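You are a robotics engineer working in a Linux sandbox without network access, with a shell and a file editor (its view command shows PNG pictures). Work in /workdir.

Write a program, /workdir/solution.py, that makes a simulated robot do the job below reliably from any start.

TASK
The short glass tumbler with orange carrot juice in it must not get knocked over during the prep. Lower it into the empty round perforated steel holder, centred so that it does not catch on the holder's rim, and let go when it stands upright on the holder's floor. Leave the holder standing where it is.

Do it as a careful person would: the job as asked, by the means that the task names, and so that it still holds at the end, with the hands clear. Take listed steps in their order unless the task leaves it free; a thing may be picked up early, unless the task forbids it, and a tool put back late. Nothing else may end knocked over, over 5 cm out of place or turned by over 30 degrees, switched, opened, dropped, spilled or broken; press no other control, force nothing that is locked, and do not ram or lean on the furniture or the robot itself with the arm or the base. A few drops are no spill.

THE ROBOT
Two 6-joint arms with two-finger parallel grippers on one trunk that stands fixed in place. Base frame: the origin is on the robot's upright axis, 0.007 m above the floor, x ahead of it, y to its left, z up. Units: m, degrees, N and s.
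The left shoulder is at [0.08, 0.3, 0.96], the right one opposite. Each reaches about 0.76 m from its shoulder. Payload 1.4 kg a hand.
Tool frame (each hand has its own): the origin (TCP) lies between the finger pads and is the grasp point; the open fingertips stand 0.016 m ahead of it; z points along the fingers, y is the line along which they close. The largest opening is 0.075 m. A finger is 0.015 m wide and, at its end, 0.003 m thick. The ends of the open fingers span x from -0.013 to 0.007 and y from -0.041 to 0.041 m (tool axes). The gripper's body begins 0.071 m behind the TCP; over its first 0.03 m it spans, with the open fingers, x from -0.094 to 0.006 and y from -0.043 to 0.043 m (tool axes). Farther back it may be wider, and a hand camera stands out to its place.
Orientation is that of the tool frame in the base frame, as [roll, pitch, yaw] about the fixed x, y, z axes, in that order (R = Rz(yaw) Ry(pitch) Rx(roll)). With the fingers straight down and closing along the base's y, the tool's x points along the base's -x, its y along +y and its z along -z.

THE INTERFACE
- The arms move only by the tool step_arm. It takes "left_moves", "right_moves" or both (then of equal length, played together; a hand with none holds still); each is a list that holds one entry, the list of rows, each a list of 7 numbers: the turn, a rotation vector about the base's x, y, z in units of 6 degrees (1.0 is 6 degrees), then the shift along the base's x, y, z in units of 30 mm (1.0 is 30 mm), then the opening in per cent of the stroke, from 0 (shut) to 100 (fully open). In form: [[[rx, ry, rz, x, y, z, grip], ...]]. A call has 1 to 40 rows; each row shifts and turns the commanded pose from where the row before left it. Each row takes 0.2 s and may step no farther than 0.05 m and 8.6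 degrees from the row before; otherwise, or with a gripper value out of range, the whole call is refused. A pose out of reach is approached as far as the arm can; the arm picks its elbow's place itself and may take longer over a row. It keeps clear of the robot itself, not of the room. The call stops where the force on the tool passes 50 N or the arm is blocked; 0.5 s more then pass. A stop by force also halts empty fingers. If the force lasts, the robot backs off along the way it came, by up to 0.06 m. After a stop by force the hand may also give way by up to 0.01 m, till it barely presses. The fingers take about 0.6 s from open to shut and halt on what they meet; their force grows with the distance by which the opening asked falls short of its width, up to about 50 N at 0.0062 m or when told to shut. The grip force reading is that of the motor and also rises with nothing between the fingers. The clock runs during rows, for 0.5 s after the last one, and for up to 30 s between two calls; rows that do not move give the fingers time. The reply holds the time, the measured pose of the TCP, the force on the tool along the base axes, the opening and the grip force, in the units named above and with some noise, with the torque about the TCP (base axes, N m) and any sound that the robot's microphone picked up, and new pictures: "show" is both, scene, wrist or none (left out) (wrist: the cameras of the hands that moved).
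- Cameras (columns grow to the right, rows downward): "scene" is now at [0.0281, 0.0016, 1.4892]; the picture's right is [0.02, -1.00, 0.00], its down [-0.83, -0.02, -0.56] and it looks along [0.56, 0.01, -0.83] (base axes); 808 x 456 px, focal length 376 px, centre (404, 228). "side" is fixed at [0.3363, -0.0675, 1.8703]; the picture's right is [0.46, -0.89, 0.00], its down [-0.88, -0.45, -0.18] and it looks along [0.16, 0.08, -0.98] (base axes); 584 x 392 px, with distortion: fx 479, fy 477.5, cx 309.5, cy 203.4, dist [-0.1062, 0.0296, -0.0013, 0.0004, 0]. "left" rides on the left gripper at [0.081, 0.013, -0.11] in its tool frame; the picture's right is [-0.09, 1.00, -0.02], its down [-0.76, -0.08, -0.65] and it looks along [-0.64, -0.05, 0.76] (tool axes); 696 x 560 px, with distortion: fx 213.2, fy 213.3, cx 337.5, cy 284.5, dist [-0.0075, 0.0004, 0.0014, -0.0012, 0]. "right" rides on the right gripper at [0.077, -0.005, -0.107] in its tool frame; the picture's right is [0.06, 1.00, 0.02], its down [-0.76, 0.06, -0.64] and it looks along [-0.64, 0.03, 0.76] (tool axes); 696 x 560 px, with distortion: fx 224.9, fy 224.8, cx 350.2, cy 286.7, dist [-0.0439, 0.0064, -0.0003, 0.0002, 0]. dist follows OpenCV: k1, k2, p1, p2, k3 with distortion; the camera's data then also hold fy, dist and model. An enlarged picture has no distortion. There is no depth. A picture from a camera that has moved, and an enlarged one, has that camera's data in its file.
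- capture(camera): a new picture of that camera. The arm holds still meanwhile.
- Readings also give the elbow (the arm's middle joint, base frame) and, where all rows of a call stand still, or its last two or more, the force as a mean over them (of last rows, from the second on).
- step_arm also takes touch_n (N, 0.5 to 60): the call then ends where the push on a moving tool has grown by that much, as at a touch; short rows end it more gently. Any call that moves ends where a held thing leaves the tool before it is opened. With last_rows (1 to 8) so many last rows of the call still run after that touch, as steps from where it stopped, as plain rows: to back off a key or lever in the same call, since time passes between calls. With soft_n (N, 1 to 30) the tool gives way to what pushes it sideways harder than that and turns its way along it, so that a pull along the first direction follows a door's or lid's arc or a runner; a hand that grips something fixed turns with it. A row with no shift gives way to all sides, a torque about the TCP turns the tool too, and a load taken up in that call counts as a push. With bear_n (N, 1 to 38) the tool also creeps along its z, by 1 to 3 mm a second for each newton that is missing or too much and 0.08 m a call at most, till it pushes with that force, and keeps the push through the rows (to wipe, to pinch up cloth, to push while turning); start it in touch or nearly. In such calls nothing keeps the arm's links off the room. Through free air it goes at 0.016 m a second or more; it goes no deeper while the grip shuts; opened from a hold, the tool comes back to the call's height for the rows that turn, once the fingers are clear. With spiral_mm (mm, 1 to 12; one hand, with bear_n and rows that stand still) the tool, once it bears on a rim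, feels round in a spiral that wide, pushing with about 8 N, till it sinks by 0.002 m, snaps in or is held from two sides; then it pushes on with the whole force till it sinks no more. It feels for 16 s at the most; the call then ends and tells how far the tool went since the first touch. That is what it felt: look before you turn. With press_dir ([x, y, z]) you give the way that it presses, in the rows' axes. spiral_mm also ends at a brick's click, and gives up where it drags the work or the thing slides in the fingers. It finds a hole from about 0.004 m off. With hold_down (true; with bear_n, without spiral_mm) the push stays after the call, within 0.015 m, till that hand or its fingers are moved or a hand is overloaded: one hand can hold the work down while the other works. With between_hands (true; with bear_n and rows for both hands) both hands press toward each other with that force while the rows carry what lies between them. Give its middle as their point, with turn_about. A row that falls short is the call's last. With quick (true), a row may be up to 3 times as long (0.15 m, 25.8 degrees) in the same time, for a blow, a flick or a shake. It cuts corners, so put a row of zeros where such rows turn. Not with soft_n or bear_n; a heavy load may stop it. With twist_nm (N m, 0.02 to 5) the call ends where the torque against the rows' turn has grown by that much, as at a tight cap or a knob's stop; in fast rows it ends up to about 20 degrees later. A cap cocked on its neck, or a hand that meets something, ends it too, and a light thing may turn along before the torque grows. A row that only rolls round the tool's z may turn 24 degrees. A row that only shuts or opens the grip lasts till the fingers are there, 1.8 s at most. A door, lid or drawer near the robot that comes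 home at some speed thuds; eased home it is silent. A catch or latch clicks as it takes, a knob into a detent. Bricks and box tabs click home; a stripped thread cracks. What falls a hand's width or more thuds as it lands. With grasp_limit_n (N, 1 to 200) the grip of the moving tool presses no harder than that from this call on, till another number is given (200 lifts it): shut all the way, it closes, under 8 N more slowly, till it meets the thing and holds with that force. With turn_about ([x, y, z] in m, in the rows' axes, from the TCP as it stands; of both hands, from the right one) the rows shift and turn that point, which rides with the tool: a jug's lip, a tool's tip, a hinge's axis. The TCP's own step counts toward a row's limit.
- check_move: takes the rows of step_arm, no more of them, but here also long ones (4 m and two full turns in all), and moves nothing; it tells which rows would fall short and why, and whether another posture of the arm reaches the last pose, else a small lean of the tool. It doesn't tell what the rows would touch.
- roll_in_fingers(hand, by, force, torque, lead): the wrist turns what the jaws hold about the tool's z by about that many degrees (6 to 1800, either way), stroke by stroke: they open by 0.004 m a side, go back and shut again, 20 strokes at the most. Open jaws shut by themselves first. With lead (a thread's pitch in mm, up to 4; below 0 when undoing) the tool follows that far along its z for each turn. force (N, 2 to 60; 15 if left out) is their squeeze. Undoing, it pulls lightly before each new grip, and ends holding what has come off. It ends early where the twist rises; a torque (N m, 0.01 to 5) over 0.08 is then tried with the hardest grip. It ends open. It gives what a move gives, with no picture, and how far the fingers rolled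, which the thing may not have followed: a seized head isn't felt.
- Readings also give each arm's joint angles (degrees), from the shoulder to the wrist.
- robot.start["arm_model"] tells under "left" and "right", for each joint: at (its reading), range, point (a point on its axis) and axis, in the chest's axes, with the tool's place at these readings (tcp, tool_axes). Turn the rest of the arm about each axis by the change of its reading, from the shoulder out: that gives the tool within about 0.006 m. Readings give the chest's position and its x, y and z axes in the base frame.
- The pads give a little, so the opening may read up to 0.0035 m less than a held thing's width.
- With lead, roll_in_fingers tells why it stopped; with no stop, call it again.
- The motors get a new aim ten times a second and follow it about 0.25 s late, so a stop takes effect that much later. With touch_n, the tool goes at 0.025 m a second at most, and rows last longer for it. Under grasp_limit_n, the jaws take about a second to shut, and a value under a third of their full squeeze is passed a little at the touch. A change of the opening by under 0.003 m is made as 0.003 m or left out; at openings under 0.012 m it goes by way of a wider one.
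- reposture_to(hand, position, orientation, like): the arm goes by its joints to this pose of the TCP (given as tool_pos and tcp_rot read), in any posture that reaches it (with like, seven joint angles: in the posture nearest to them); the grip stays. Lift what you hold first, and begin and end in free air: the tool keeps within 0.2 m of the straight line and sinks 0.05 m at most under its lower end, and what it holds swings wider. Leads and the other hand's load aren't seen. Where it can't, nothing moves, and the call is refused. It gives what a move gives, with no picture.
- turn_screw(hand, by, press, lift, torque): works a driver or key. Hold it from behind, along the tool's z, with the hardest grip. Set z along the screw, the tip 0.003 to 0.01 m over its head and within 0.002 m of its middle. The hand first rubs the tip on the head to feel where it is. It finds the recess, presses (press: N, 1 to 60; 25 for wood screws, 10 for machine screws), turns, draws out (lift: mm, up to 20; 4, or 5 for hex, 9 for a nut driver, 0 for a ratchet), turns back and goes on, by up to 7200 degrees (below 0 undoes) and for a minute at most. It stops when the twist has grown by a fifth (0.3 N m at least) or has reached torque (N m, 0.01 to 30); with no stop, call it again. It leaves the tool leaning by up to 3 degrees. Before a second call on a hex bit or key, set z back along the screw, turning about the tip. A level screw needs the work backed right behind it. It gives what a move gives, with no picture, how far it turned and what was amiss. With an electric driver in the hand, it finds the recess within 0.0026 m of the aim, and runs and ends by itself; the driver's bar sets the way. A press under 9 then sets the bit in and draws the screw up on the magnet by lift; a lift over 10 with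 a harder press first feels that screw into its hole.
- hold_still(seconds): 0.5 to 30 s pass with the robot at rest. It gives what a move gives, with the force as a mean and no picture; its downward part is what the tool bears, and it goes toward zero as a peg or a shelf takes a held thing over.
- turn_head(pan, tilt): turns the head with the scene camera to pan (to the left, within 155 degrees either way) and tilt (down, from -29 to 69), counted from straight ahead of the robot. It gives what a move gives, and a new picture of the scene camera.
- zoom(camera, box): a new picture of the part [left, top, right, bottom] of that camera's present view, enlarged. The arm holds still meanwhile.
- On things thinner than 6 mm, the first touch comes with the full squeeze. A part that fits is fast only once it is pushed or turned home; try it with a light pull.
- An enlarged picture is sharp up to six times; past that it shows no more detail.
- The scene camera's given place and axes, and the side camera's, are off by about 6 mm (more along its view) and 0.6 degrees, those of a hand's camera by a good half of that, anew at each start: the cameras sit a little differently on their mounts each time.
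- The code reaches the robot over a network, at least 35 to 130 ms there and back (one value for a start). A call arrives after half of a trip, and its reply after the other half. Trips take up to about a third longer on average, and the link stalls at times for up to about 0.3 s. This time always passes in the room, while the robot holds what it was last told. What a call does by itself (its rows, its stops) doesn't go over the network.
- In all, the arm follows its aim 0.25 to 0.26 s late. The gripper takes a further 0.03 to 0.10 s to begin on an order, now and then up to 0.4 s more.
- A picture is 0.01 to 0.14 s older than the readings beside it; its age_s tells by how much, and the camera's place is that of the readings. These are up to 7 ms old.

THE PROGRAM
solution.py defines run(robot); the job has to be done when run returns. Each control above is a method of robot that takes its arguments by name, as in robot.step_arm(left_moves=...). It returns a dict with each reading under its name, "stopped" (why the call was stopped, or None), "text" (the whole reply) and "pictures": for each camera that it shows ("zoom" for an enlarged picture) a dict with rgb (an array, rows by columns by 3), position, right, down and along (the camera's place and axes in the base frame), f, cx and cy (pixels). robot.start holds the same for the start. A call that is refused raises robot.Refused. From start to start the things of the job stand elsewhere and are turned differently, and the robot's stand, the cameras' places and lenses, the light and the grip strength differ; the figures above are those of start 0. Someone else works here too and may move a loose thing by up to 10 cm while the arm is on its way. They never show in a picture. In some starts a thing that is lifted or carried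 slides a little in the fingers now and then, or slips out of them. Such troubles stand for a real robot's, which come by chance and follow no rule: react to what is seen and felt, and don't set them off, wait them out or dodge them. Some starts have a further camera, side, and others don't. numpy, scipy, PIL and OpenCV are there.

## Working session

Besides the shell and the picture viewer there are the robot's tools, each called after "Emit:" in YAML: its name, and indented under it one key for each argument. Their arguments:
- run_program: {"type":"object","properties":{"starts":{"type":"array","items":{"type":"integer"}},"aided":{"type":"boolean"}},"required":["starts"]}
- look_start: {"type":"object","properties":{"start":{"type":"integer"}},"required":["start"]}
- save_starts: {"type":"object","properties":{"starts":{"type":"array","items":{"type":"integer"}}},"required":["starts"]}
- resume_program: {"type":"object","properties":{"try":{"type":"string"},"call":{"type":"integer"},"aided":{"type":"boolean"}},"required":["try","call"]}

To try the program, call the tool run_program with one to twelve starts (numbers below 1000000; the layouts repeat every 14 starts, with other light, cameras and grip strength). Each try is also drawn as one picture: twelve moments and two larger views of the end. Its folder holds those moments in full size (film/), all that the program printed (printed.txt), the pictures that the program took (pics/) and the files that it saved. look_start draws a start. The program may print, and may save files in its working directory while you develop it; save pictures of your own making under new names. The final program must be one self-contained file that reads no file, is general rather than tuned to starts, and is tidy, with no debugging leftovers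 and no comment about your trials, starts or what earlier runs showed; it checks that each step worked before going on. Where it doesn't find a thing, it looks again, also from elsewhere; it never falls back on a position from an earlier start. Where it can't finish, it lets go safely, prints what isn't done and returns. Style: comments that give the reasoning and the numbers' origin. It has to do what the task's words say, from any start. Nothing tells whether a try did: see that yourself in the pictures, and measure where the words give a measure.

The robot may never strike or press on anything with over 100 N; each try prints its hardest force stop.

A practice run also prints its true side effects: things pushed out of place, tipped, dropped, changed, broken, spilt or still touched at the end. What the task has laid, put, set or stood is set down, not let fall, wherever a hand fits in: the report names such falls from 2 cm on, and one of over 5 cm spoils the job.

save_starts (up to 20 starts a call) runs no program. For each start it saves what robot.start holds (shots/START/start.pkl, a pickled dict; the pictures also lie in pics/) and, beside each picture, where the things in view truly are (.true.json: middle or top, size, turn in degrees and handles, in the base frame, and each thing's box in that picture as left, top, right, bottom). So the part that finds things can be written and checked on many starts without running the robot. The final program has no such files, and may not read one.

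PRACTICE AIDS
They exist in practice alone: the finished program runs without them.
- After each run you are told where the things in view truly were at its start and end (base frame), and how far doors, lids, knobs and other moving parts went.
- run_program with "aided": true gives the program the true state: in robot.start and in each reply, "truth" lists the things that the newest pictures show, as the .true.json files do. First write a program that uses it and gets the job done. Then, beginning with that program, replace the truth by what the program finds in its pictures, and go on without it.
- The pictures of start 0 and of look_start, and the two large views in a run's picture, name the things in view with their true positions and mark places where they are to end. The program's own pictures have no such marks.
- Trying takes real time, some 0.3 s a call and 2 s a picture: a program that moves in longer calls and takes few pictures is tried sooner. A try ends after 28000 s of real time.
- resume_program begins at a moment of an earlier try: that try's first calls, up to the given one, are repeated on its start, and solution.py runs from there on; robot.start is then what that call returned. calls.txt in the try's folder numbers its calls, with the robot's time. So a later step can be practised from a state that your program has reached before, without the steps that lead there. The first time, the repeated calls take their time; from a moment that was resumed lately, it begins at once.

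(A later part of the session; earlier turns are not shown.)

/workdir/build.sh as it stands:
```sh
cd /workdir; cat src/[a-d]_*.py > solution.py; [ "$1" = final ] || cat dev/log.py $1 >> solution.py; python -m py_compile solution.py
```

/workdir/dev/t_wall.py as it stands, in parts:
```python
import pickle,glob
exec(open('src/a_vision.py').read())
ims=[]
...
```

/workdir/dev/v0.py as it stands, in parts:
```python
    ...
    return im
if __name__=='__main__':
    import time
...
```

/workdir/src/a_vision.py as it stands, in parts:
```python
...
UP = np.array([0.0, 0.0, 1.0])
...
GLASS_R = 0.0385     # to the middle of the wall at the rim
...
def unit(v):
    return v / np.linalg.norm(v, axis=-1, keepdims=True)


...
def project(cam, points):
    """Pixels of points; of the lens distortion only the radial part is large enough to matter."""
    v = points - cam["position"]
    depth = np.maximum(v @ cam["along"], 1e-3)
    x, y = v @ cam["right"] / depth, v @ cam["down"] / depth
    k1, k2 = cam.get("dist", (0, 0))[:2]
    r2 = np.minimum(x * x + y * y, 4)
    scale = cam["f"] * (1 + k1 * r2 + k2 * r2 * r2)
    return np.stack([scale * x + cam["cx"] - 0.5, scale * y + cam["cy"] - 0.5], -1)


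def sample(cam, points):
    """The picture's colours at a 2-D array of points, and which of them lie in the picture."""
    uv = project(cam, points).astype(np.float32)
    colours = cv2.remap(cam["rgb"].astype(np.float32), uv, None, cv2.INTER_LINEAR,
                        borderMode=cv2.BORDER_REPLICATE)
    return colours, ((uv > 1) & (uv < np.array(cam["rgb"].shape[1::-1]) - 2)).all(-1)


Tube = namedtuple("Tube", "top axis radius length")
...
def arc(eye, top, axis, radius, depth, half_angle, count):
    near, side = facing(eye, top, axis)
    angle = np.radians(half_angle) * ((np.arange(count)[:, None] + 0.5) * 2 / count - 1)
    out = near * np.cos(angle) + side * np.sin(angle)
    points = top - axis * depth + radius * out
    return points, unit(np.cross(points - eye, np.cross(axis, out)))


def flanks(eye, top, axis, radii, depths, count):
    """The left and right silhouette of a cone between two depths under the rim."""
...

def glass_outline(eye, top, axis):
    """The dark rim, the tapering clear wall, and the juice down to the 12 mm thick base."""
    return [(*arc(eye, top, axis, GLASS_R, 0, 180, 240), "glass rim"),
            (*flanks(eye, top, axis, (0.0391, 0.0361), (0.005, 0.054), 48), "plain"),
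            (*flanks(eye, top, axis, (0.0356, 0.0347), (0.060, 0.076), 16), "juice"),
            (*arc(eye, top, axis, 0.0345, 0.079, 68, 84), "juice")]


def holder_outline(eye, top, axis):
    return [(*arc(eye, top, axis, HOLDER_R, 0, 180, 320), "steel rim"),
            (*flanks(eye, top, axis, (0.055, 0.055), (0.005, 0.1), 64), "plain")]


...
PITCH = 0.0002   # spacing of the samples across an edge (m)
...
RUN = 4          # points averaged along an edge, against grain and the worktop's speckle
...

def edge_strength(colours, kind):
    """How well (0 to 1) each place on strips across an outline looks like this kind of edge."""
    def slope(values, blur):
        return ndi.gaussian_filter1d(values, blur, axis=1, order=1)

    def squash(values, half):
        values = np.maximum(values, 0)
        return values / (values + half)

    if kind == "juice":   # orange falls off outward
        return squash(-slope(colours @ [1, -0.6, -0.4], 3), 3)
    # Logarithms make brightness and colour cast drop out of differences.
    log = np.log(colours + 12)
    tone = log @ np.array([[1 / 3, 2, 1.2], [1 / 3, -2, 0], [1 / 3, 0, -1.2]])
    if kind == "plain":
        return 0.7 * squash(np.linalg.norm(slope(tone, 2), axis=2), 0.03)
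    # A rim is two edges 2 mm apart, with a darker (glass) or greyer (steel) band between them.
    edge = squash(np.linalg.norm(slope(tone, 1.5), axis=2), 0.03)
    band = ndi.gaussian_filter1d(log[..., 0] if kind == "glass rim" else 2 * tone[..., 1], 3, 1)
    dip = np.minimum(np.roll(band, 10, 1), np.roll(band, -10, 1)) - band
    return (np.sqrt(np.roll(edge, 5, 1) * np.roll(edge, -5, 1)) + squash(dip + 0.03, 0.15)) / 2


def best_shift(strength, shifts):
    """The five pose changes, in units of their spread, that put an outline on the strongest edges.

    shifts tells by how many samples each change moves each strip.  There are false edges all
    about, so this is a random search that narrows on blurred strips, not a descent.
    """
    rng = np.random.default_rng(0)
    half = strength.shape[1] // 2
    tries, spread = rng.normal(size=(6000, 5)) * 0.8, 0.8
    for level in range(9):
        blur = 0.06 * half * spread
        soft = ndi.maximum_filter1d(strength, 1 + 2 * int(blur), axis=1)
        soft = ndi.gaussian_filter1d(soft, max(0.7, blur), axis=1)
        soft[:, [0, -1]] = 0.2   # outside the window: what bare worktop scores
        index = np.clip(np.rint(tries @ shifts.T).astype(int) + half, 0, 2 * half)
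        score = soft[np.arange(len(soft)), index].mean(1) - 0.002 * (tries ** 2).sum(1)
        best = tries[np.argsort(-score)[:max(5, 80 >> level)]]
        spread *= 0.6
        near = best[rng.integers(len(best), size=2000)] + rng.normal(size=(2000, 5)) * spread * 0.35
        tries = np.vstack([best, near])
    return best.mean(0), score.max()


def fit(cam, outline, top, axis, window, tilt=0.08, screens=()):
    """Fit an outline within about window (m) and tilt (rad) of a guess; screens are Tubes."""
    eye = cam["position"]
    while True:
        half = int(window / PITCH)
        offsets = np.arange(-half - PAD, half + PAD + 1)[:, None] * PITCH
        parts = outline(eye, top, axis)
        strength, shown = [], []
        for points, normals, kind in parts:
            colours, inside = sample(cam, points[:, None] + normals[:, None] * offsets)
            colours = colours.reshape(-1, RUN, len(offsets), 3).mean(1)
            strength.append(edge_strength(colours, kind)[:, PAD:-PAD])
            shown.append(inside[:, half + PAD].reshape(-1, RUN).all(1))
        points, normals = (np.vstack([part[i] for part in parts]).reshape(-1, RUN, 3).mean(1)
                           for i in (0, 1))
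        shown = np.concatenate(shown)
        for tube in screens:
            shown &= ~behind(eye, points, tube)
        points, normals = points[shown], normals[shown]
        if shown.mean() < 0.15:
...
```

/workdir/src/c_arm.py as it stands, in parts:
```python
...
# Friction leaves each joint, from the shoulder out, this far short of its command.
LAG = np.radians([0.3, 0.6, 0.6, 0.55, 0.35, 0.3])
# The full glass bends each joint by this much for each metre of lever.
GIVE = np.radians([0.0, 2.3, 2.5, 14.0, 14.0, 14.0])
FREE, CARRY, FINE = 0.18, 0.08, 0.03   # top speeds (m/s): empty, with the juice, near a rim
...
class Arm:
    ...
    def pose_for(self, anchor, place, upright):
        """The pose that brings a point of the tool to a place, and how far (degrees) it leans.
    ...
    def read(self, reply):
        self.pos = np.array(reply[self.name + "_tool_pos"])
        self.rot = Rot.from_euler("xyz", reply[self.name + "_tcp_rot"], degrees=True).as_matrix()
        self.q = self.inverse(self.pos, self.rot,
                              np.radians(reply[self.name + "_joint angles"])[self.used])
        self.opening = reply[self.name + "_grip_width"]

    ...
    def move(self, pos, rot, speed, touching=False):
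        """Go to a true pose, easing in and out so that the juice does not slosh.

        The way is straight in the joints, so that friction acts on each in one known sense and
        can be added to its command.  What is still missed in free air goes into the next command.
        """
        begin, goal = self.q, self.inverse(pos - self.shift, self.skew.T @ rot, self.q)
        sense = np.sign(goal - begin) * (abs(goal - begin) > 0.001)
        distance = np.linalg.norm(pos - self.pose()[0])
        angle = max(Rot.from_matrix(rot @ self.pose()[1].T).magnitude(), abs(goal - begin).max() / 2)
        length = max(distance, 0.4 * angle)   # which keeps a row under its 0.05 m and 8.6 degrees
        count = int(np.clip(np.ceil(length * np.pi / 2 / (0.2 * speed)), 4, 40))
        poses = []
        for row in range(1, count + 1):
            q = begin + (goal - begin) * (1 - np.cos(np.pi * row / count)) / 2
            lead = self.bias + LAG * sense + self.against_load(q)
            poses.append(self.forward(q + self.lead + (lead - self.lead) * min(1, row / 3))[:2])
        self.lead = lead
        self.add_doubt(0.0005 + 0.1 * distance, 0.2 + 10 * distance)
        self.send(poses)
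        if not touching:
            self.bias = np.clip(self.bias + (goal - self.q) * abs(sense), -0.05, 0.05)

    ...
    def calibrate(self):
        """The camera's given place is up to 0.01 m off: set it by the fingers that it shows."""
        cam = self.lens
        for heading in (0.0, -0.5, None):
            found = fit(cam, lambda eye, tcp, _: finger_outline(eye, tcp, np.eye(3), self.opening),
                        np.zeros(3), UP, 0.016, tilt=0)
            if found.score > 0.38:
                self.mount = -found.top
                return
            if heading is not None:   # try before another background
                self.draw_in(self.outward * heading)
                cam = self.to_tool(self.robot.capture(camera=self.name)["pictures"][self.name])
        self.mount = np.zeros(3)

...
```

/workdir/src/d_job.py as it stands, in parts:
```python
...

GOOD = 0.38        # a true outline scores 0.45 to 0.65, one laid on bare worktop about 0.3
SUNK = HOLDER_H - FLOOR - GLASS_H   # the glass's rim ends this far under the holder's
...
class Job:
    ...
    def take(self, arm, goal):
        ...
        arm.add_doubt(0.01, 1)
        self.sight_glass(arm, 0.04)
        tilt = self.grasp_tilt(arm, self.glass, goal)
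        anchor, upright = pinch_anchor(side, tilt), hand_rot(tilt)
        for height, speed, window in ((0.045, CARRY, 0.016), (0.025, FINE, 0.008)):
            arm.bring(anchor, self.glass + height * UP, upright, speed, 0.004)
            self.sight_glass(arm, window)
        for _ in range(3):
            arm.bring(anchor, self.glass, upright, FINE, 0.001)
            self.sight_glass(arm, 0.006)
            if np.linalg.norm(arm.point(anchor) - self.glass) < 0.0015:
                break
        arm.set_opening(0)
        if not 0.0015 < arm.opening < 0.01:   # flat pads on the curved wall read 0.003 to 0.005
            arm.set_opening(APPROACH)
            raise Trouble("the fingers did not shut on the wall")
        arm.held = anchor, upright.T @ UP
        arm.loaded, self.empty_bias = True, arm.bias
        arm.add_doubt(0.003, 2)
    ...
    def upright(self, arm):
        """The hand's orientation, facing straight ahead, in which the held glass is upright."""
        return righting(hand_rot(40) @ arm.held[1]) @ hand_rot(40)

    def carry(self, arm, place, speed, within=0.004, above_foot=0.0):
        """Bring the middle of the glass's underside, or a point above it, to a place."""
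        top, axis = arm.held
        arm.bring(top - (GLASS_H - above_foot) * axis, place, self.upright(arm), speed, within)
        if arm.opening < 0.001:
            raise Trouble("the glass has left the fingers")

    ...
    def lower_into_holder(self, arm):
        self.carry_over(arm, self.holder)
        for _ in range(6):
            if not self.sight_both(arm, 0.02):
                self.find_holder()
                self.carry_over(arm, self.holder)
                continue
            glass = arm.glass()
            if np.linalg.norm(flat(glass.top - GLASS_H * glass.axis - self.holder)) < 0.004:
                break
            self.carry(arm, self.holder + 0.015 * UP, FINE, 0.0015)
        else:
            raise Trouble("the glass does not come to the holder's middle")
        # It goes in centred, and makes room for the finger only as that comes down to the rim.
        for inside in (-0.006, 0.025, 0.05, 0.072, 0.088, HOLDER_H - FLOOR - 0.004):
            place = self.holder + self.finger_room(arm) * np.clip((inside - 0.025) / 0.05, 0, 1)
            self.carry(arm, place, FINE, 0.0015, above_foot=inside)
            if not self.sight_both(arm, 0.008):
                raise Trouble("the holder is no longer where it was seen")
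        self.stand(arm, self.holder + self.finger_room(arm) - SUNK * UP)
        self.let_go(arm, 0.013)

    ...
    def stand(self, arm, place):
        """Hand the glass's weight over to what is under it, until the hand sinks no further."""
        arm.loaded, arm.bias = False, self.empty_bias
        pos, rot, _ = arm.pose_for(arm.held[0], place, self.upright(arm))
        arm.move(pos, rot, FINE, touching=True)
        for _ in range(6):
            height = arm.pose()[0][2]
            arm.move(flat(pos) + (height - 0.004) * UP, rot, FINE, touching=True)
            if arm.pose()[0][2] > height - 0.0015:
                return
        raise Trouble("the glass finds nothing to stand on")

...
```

View /workdir/my/p.png

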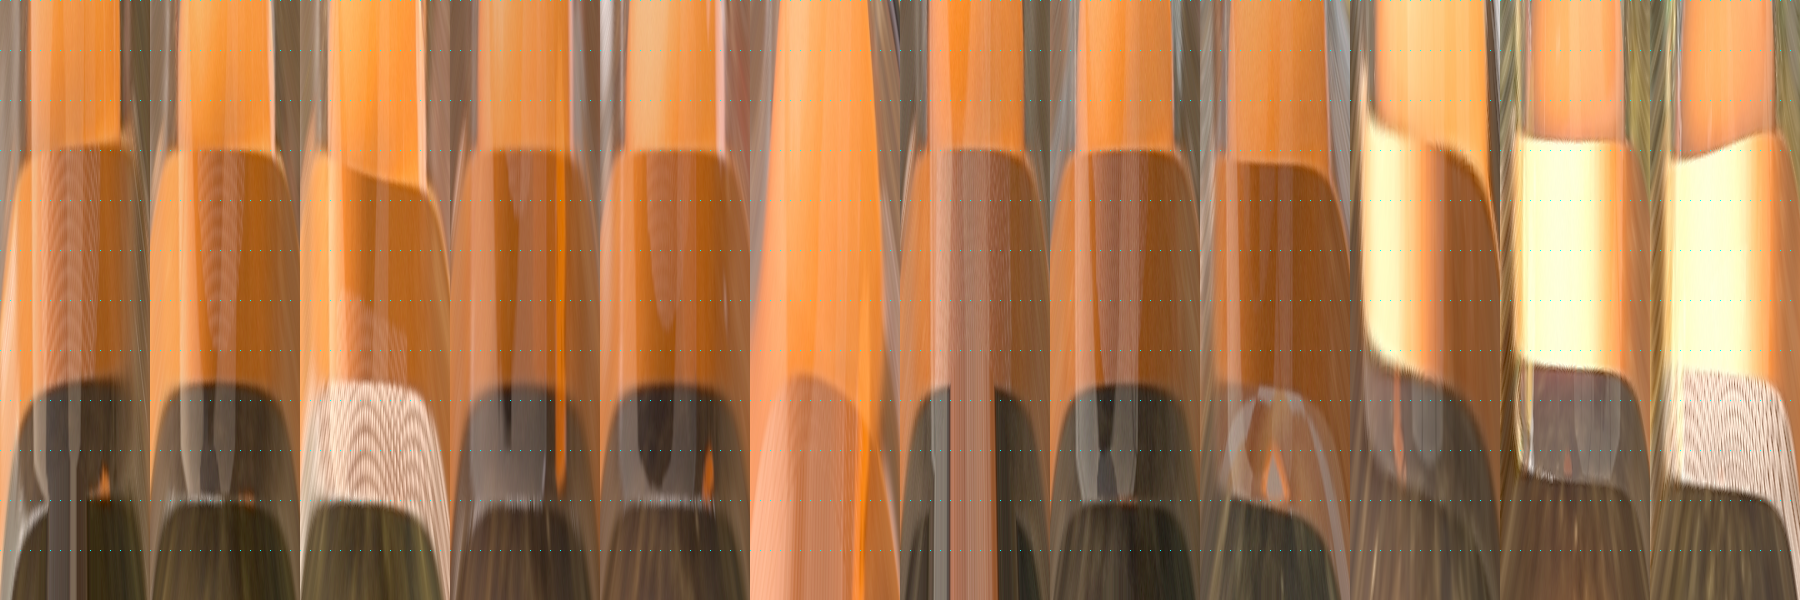

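```bash
cd /workdir && python - <<'E'
s=open('src/a_vision.py').read()
i=s.index('def glass_outline');j=s.index('def holder_outline')
s=s[:i]+'''def glass_outline(eye, top, axis):
    """The dark rim, the tapering wall, the juice's level surface, its floor and the underside."""
    return [(*arc(eye, top, axis, GLASS_R, 0, 180, 240), "glass rim"),
            (*flanks(eye, top, axis, (0.0391, 0.0343), (0.005, 0.083), 64), "plain"),
            (*arc(eye, top - 0.055 * axis, UP, 0.0360, 0, 55, 68), "plain"),
            (*arc(eye, top, axis, 0.0346, 0.0785, 65, 80), "plain"),
            (*arc(eye, top, axis, 0.0338, 0.0905, 70, 80), "plain")]


'''+s[j:]
i=s.index('def edge_strength');j=s.index('def best_shift')
s=s[:i]+'''def edge_strength(colours, kind):
    """How well (0 to 1) each place on strips across an outline looks like this kind of edge."""
    def runs(values):
        return values.reshape(-1, RUN, *values.shape[1:]).mean(1)

    # Logarithms make brightness and colour cast drop out of differences.
    log = ndi.gaussian_filter1d(np.log(colours + 12), 1.5, axis=1)
    tone = log @ np.float32([[1 / 3, 2, 1.2], [1 / 3, -2, 0], [1 / 3, 0, -1.2]])
    # A true edge changes across the outline but not along it; speckle and clutter do both.
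    across = np.linalg.norm(np.gradient(runs(tone), axis=1), axis=2)
    along = np.linalg.norm(np.diff(tone.reshape(-1, RUN, *tone.shape[1:]), axis=1), axis=3).mean(1)
    edge = across ** 2 / (across ** 2 + (KA * along + KB * ndi.uniform_filter1d(across, 25, axis=1) + KC) ** 2)
    if kind == "plain":
        return edge
    # A rim is two edges 2 mm apart, with a darker (glass) or greyer (steel) band between them.
    band = runs(log[..., 0] if kind == "glass rim" else 2 * tone[..., 1])
    band = ndi.gaussian_filter1d(band, 2.5, axis=1)
    dip = np.maximum(np.minimum(np.roll(band, 10, 1), np.roll(band, -10, 1)) - band + 0.03, 0)
    return KD * (np.sqrt(np.roll(edge, 5, 1) * np.roll(edge, -5, 1)) + dip / (dip + 0.15)) / 2
KA,KB,KC,KD=.3,.5,.008,1.2

'''+s[j:]
s=s.replace("""            colours = colours.reshape(-1, RUN, len(offsets), 3).mean(1)
""","")
open('src/a_vision.py','w').write(s)
E
cat > dev/bench.py <<'E'
import os;os.environ['OMP_NUM_THREADS']='1';os.environ['OPENBLAS_NUM_THREADS']='1'
import pickle,glob,sys
from multiprocessing import Pool
exec(open('src/a_vision.py').read())
np.set_printoptions(suppress=True,precision=2,linewidth=200);cv2.setNumThreads(1)
def load(f):
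    d=pickle.load(open(f,'rb'))
    if 'cam' in d: c=d['cam'];c['rgb']=cv2.imdecode(c['rgb'],1);return c,d['fit'][0],d['fit'][1],[Tube(*t) for t in d['screens']],glass_outline if f.endswith('glass.pkl') else holder_outline
    return d,d['fit'][1],d['fit'][2],[],glass_outline
def pert(rng,o,a,s,t): return o+rng.normal(size=3)*s,unit(a+rng.normal(size=3)*t)
def mkref(f):
    c,o,a,sc,ol=load(f);rng=np.random.default_rng(0);best=None
    for k in range(14):
        b=(o,a) if k<8 else best[:2]
        F=fit(c,ol,*pert(rng,*b,0.005*(k>0),0.06*(k>0)),0.012,0.15,sc)
        if best is None or F.score>best.score: best=F
    return best
def draw(c,F):
    im=c['rgb'][:,:,::-1].copy();uv=project(c,F.points)
    for u,v in uv: cv2.circle(im,(int(u*16),int(v*16)),24,(255,0,255),-1,cv2.LINE_AA,4)
    m=uv.mean(0);h=np.ptp(uv,axis=0).max()*.6;k=95/h
    return cv2.warpAffine(cv2.GaussianBlur(im,None,.3/k),np.array([[k,0,95-k*m[0]],[0,k,95-k*m[1]]]),(190,190))
def test(a):
    f,ref,par=a;globals().update(par)
    c,_,_,sc,ol=load(f);rng=np.random.default_rng(1);out=[]
    for k in range(3):
        F=fit(c,ol,*pert(rng,ref[0],ref[1],0.003,0.035),0.012,0.1,sc)
        d=F.top-ref[0]
        if c['position'][2]>1.35: r=unit(ref[0]-c['position']);d-=.8*r*(r@d)
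        out.append([np.linalg.norm(d)*1e3,np.degrees(np.linalg.norm(F.axis-ref[1])),F.score])
    w=fit(c,ol,ref[0]+0.04*c['right']*rng.choice([-1,1])+0.02*c['down']*rng.choice([-1,1]),ref[1],0.012,0.1,sc).score
    return np.c_[out,[w]*3]
if __name__=='__main__':
  R=pickle.load(open('my/ref.pkl','rb')) if os.path.exists('my/ref.pkl') else {}
  with Pool(2) as P:
    if sys.argv[1]=='ref':
        fs=sys.argv[2:];Fs=P.map(mkref,fs);ims=[]
        for f,F in zip(fs,Fs):
            R[f]=tuple(F[:3]);im=draw(load(f)[0],F);cv2.putText(im,'%s %.2f'%(f.split('/')[-1][:4],F.score),(2,12),0,.45,(0,255,255));ims.append(im)
        while len(ims)%10: ims.append(ims[0]*0)
        cv2.imwrite('my/p.png',np.vstack([np.hstack(ims[i:i+10]) for i in range(0,len(ims),10)]));pickle.dump(R,open('my/ref.pkl','wb'))
    else:
        for par in sys.argv[1:]:
            o=np.vstack(P.map(test,[(f,r,eval('dict(%s)'%par)) for f,r in R.items()]))
            print(par,'pos50/90',np.percentile(o[:,0],[50,90]),'ang',np.percentile(o[:,1],[50,90]),'bad %.2f'%((o[:,0]>2.5)|(o[:,1]>3)).mean(),'good5/50',np.percentile(o[:,2],[5,50]),'wrong50/95/max',np.percentile(o[:,3],[50,95,100]))
E
time python dev/bench.py ref runs/009_start3/*held_glass.pkl runs/009_start3/*both_glass.pkl runs/006*/w{04,08,26,30}_*.pkl
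```

```text
real	0m37.085s
user	1m6.444s
sys	0m3.814s
```

View /workdir/my/p.png

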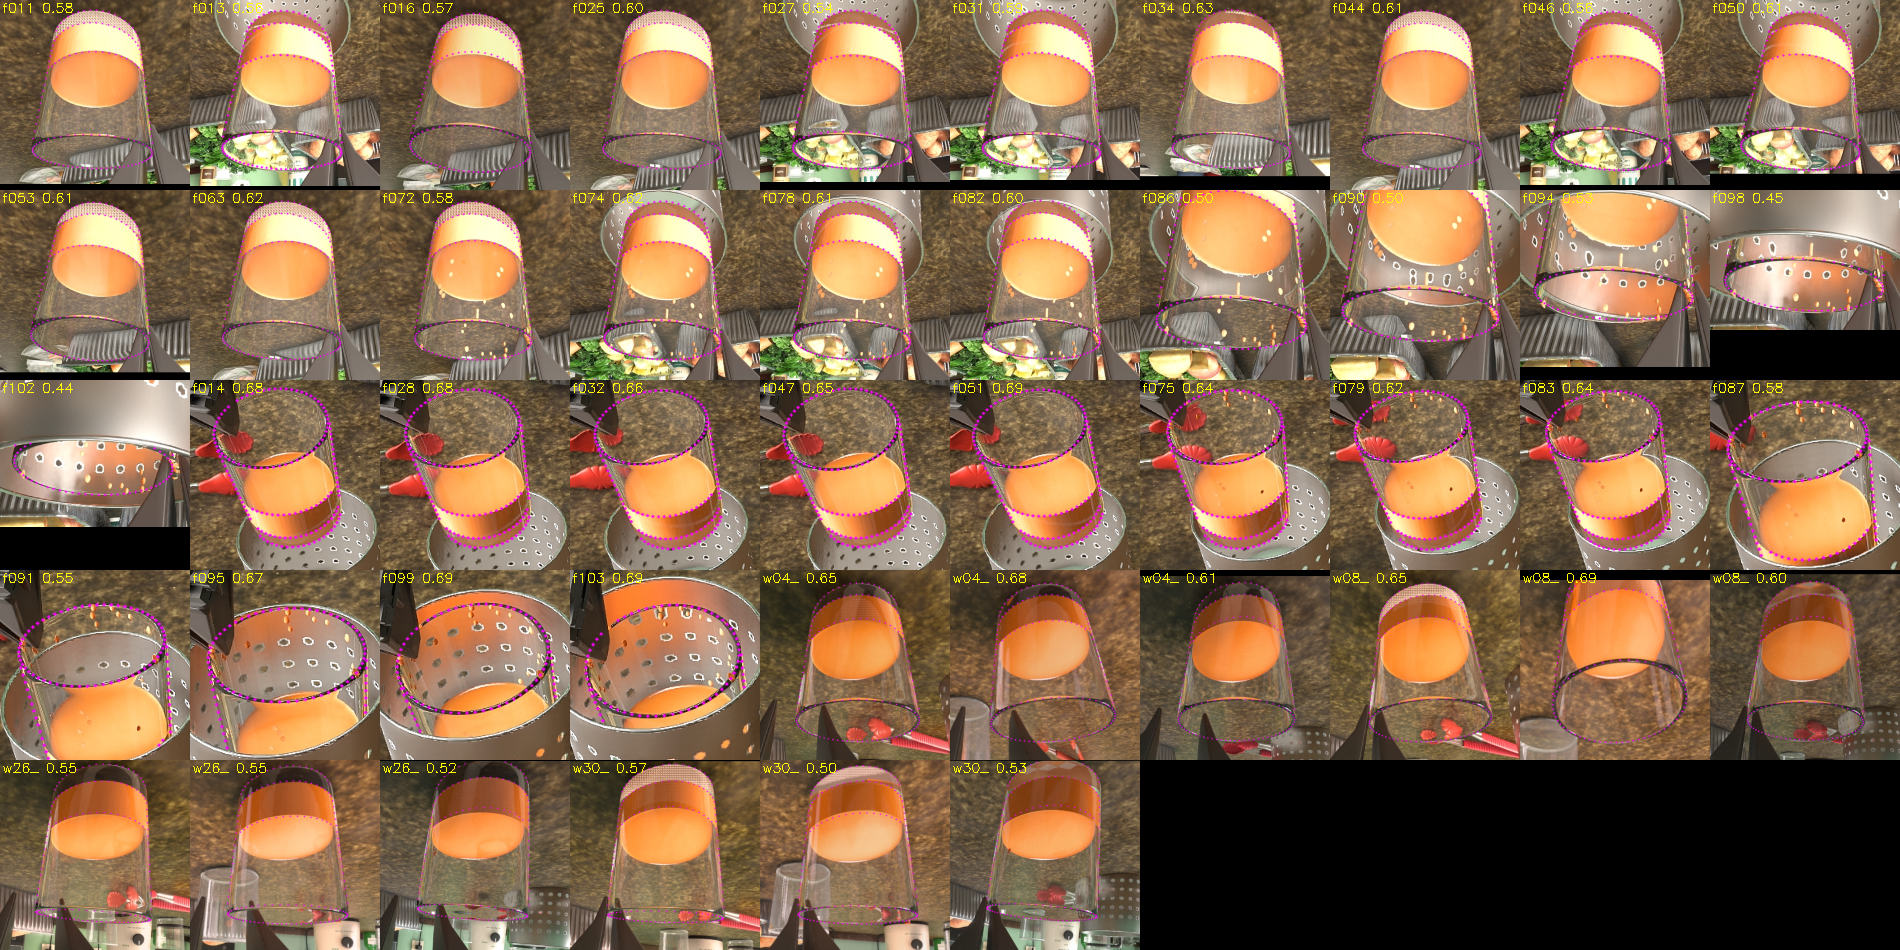

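```bash
cd /workdir && python dev/bench.py ref runs/009_start3/f0{12,15,76,92,96}*holder.pkl runs/009_start3/f10[0145]*holder.pkl; sed -i 's/soft\[:, \[0, -1\]\] = 0.2 .*/soft[:, [0, -1]] = strength.mean()   # outside the window: what any place scores/' src/a_vision.py; time python dev/bench.py "" KA=.6 KA=1,KB=.3 KA=.5,KB=1 KA=.5,KB=1,KC=.003 KA=.5,KB=.5,KC=.02 KA=.5,KB=1.5,KC=.003 KA=.1,KB=1.5
```

```text
 pos50/90 [0.21 1.88] ang [0.17 1.07] bad 0.06 good5/50 [0.48 0.61] wrong50/95/max [0.18 0.22 0.22]
KA=.6 pos50/90 [0.23 1.86] ang [0.19 1.2 ] bad 0.05 good5/50 [0.4  0.52] wrong50/95/max [0.12 0.16 0.18]
KA=1,KB=.3 pos50/90 [0.29 2.4 ] ang [0.2  1.98] bad 0.10 good5/50 [0.35 0.46] wrong50/95/max [0.1  0.13 0.17]
KA=.5,KB=1 pos50/90 [0.34 2.8 ] ang [0.23 1.82] bad 0.13 good5/50 [0.35 0.45] wrong50/95/max [0.11 0.15 0.17]
KA=.5,KB=1,KC=.003 pos50/90 [0.29 2.68] ang [0.21 1.8 ] bad 0.12 good5/50 [0.36 0.46] wrong50/95/max [0.13 0.17 0.18]
KA=.5,KB=.5,KC=.02 pos50/90 [0.26 2.33] ang [0.19 1.65] bad 0.08 good5/50 [0.39 0.5 ] wrong50/95/max [0.11 0.14 0.17]
KA=.5,KB=1.5,KC=.003 pos50/90 [0.37 3.87] ang [0.3 2.4] bad 0.19 good5/50 [0.31 0.39] wrong50/95/max [0.11 0.15 0.16]
KA=.1,KB=1.5 pos50/90 [0.38 3.29] ang [0.27 2.06] bad 0.20 good5/50 [0.38 0.49] wrong50/95/max [0.19 0.23 0.25]
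real	1m27.396s
user	2m41.731s
sys	0m7.907s
```

```bash
cd /workdir && python dev/bench.py KA=.6,KB=0,KC=.02 KA=.6,KB=.2,KC=.012 KA=.4,KB=.2,KC=.02 KA=.5,KB=.3,KC=.008,KD=1.5; cat > dev/t_res.py <<'E'
import sys;sys.path.insert(0,'dev')
from bench import *
R=pickle.load(open('my/ref.pkl','rb'));acc={}
for f,r in R.items():
    c,_,_,sc,ol=load(f)
    o=test((f,r,{}))
    if (o[:,0]>2.5).any() or (o[:,1]>3).any(): print(f[5:],o[:,0],o[:,1],o[:,2],'%.2f'%r[2])
    if ol!=glass_outline or fit(c,ol,r[0],r[1],0.0015,0.01,sc).seen<.9: continue
    for i,(P,m,k) in enumerate(ol(c['position'],r[0],r[1])):
        S=edge_strength(sample(c,P[:,None]+m[:,None]*np.arange(-25,26)[:,None]*PITCH)[0],k)[:,17:34]
        acc.setdefault((c['position'][2]>1.35,i),[]).append([x.mean(0) for x in np.array_split(S,8 if i<2 else 5)])
for k in sorted(acc): A=np.mean(acc[k],0);print(k,(A.argmax(1)-8)*.2,A.max(1))
E
python dev/t_res.py
```

```text
KA=.6,KB=0,KC=.02 pos50/90 [0.22 1.37] ang [0.17 0.93] bad 0.03 good5/50 [0.46 0.57] wrong50/95/max [0.12 0.19 0.2 ]
KA=.6,KB=.2,KC=.012 pos50/90 [0.24 2.01] ang [0.17 1.25] bad 0.05 good5/50 [0.45 0.56] wrong50/95/max [0.12 0.18 0.19]
KA=.4,KB=.2,KC=.02 pos50/90 [0.21 2.05] ang [0.16 1.19] bad 0.07 good5/50 [0.47 0.59] wrong50/95/max [0.13 0.18 0.2 ]
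KA=.5,KB=.3,KC=.008,KD=1.5 pos50/90 [0.21 0.84] ang [0.16 0.79] bad 0.04 good5/50 [0.53 0.63] wrong50/95/max [0.17 0.25 0.26]
009_start3/f031_sight_held_glass.pkl [3.74 0.11 0.19] [1.21 0.09 0.11] [0.59 0.59 0.59] 0.59
009_start3/f046_sight_held_glass.pkl [1.72 2.44 2.55] [1.98 3.06 2.83] [0.54 0.52 0.52] 0.56
009_start3/f050_sight_held_glass.pkl [2.26 2.91 0.18] [0.77 0.98 0.04] [0.59 0.57 0.61] 0.61
009_start3/f074_sight_held_glass.pkl [2.64 0.44 0.34] [3.14 0.08 0.15] [0.55 0.61 0.61] 0.62
009_start3/f086_sight_held_glass.pkl [0.53 2.9  3.09] [0.2  0.86 0.93] [0.49 0.49 0.48] 0.50
006_start11/w30_up.pkl [3.09 5.19 2.74] [4.38 6.89 4.56] [0.48 0.46 0.48] 0.50
(np.False_, 0) [ 0.  -0.2  0.   0.   0.  -0.2  0.   0. ] [0.31 0.32 0.51 0.39 0.6  0.52 0.34 0.25]
(np.False_, 1) [-0.2  0.   0.2  0.2  0.   0.2  0.4  0.6] [0.6  0.67 0.61 0.78 0.7  0.74 0.69 0.79]
(np.False_, 2) [0.2 0.2 0.2 0.4 0.4] [0.65 0.62 0.59 0.51 0.53]
(np.False_, 3) [ 0.2 -0.2 -0.2 -0.2  0. ] [0.75 0.82 0.83 0.75 0.72]
(np.False_, 4) [ 0.  -0.2 -0.2  0.   0.2] [0.76 0.89 0.85 0.86 0.78]
(np.True_, 0) [ 0.  -0.6  0.2 -0.6 -0.2 -0.2 -0.4  0.2] [0.23 0.37 0.62 0.8  0.7  0.77 0.74 0.45]
(np.True_, 1) [ 0.2  0.4 -1.6  0.2  0.  -0.2  0.6  0.4] [0.65 0.59 0.59 0.78 0.73 0.83 0.6  0.86]
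(np.True_, 2) [0.2 0.2 0.2 0.4 0.2] [0.89 0.71 0.9  0.93 0.88]
(np.True_, 3) [ 0.   0.  -0.2 -0.2  0. ] [0.88 0.74 0.83 0.87 0.5 ]
(np.True_, 4) [ 0.  -0.6 -0.6 -0.6  0. ] [0.71 0.76 0.88 0.88 0.76]
```

```bash
cd /workdir && cat > dev/ed.py <<'E'
def ed(f,*pairs):
    s=open(f).read()
    for a,b in zip(pairs[::2],pairs[1::2]):
        assert s.count(a)==1,(s.count(a),a)
        s=s.replace(a,b)
    open(f,'w').write(s)
E
python - <<'E'
exec(open('dev/ed.py').read())
ed('src/a_vision.py',
"(KA * along + KB * ndi.uniform_filter1d(across, 25, axis=1) + KC)","(0.5 * along + 0.02)",
"""    return KD * (np.sqrt(np.roll(edge, 5, 1) * np.roll(edge, -5, 1)) + dip / (dip + 0.15)) / 2
KA,KB,KC,KD=.3,.5,.008,1.2
""","""    return 0.75 * (np.sqrt(np.roll(edge, 5, 1) * np.roll(edge, -5, 1)) + dip / (dip + 0.15))

""",
"(0.0391, 0.0343)","(0.0391, 0.0346)","top - 0.055 * axis","top - 0.0553 * axis","0.0785, 65","0.0783, 65","0.0905, 70","0.0902, 70")
ed('src/c_arm.py',
"[0.3, 0.6, 0.6, 0.55, 0.35, 0.3]","[0.16, 0.56, 0.24, 0.22, 0.22, 0.24]",
"[0.0, 2.3, 2.5, 14.0, 14.0, 14.0]","[0.0, 5.5, 4.5, 42.0, 38.0, 38.0]",
"np.sign(goal - begin) * (abs(goal - begin) > 0.001)","np.clip((goal - begin) / 0.002, -1, 1)",
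"np.clip(self.bias + (goal - self.q) * abs(sense), -0.05, 0.05)","np.clip(self.bias + 0.7 * (goal - self.q), -0.06, 0.06)")
ed('src/d_job.py',
"GOOD = 0.38        # a true outline scores 0.45 to 0.65, one laid on bare worktop about 0.3","GOOD = 0.35        # a true outline scores 0.45 to 0.75, one laid anywhere else under 0.27",
"upright, FINE, 0.001)","upright, FINE, 0.002)",
"- self.glass) < 0.0015:","- self.glass) < 0.003:",
"0.015 * UP, FINE, 0.0015)","0.015 * UP, FINE, 0.003)",
"self.carry(arm, place, FINE, 0.0015, above_foot=inside)","self.carry(arm, place, FINE, 0.003, above_foot=inside)",
"""        arm.loaded, arm.bias = False, self.empty_bias
        pos, rot, _ = arm.pose_for(arm.held[0], place, self.upright(arm))
        arm.move(pos, rot, FINE, touching=True)
""","""        pos, rot, _ = arm.pose_for(arm.held[0], place - 0.002 * UP, self.upright(arm))
        arm.move(pos, rot, FINE, touching=True)
        arm.loaded, arm.bias = False, self.empty_bias
        arm.move(pos, rot, FINE, touching=True)
""",
"speed, within=0.004, above_foot","speed, within=0.006, above_foot")
E
sed -i 's/found.score > 0.38/found.score > GOOD/' src/c_arm.py; python dev/t_fing.py | head -1; sh build.sh
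```

```text
mean [ 0.  -0.1 -0.6 73.8] sd [3.5 2.2 3.5 8.9] min [-7.2 -5.8 -8.8 51.6] max [ 8.3  5.2  6.6 88.5]
```

Emit:
run_program:
  starts: [3,9]
  aided: true

```text
start 3: the program ran to its end; ended at 84 s after 57 calls; force stops 0; side effects: none; picture: runs/011_start3/film.png
truly, at the start (base frame, m): tumbler middle [0.448, -0.003, 0.965], turned 153.0 degrees; cutlery holder top [0.513, 0.154, 0.922], turned -116.0 degrees; cooking spray can middle [0.5, 0.357, 1.018], turned -117.0 degrees; grey spray cap middle [0.5, 0.357, 1.106], turned -117.0 degrees; steel cutlery holder middle [0.513, 0.154, 0.972], turned -116.0 degrees; marker pen middle [0.348, -0.694, 0.928], turned -66.0 degrees; tongs middle [0.691, 0.389, 0.934], turned -75.0 degrees; spinach leaf middle [0.635, -0.293, 1.001], turned -119.0 degrees; kale sprig middle [0.641, -0.316, 0.985], turned -84.0 degrees
truly, at the end (base frame, m): tumbler middle [0.516, 0.149, 0.969], turned 175.0 degrees; cutlery holder top [0.513, 0.154, 0.922], turned -116.0 degrees; grey spray cap middle [0.5, 0.357, 1.106], turned -117.0 degrees; cooking spray can middle [0.5, 0.357, 1.018], turned -117.0 degrees; marker pen middle [0.348, -0.694, 0.928], turned -66.0 degrees; spinach leaf middle [0.635, -0.293, 1.001], turned -119.0 degrees; kale sprig middle [0.641, -0.316, 0.985], turned -84.0 degrees; steel cutlery holder middle [0.513, 0.154, 0.972], turned -116.0 degrees; kale sprig middle [0.678, -0.314, 1.011], turned 167.0 degrees; spinach leaf middle [0.655, -0.241, 0.998], turned -133.0 degrees; carrot chunk middle [0.663, -0.245, 0.985], turned -116.0 degrees; tongs middle [0.691, 0.389, 0.934], turned -75.0 degrees; spinach leaf middle [0.675, -0.526, 0.922], turned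 83.0 degrees; kale sprig middle [0.672, -0.286, 0.963], turned 59.0 degrees
Done: the glass stands in the holder.
 | T g-h [ 3. -5. -3.] tilt 0 g [0.516, 0.149, 0.969] h [0.513, 0.154]

start 9: the program ran to its end; ended at 279 s after 179 calls; force stops 0; side effects: glass is still touched; picture: runs/011_start9/film.png
truly, at the start (base frame, m): tumbler middle [0.628, -0.109, 0.955], turned -132.0 degrees; cutlery holder top [0.609, 0.107, 0.911], turned 14.0 degrees; steel cutlery holder middle [0.609, 0.107, 0.962], turned 14.0 degrees; tea towel middle [0.649, 0.549, 0.912], its own corners [[0.55, 0.372, 0.91], [0.554, 0.374, 0.912], [0.553, 0.381, 0.913], [0.552, 0.386, 0.915]], 26% lying open; pulp cup middle [0.796, 0.179, 0.966], turned -143.0 degrees; second prep counter cupboard door middle [0.619, -0.361, 0.514], turned to 0.0 degrees (shut 0.0, open 94.0)
truly, at the end (base frame, m): tumbler middle [0.632, -0.099, 1.004], turned -162.0 degrees; cutlery holder top [0.609, 0.107, 0.911], turned 14.0 degrees; steel cutlery holder middle [0.609, 0.107, 0.962], turned 14.0 degrees; pulp cup middle [0.796, 0.179, 0.966], turned -143.0 degrees; apple piece middle [0.927, -0.251, 0.997], turned -94.0 degrees; apple piece middle [0.955, -0.212, 0.997], turned -58.0 degrees; apple piece middle [0.955, -0.272, 0.983], turned -135.0 degrees; kale sprig middle [0.943, -0.327, 0.984], turned -73.0 degrees; apple piece middle [0.997, -0.242, 0.99], turned -90.0 degrees; apple piece middle [0.983, -0.29, 0.984], turned -111.0 degrees; tongs middle [0.913, 0.233, 0.924], turned -54.0 degrees; carrot chunk middle [0.942, -0.39, 0.985], turned -101.0 degrees; kale sprig middle [0.995, -0.333, 0.98], turned -103.0 degrees
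truly, parts that move: second prep counter cupboard door turns from 0 (shut) to 94 (open) degrees: 0 at the start, 0 to 0 on the way, 0 at the end
Starting over: the left hand is held up 26 mm short
Starting over: the left hand is held up 16 mm short
Starting over: the left hand is held up 24 mm short
Starting over: the left hand is held up 18 mm short
Not done: the glass is not in the holder, because the left hand is held up 12 mm short
 | T g-h [  23. -206.   42.] tilt 4 g [0.632, -0.099, 1.004] h [0.609, 0.107]
```

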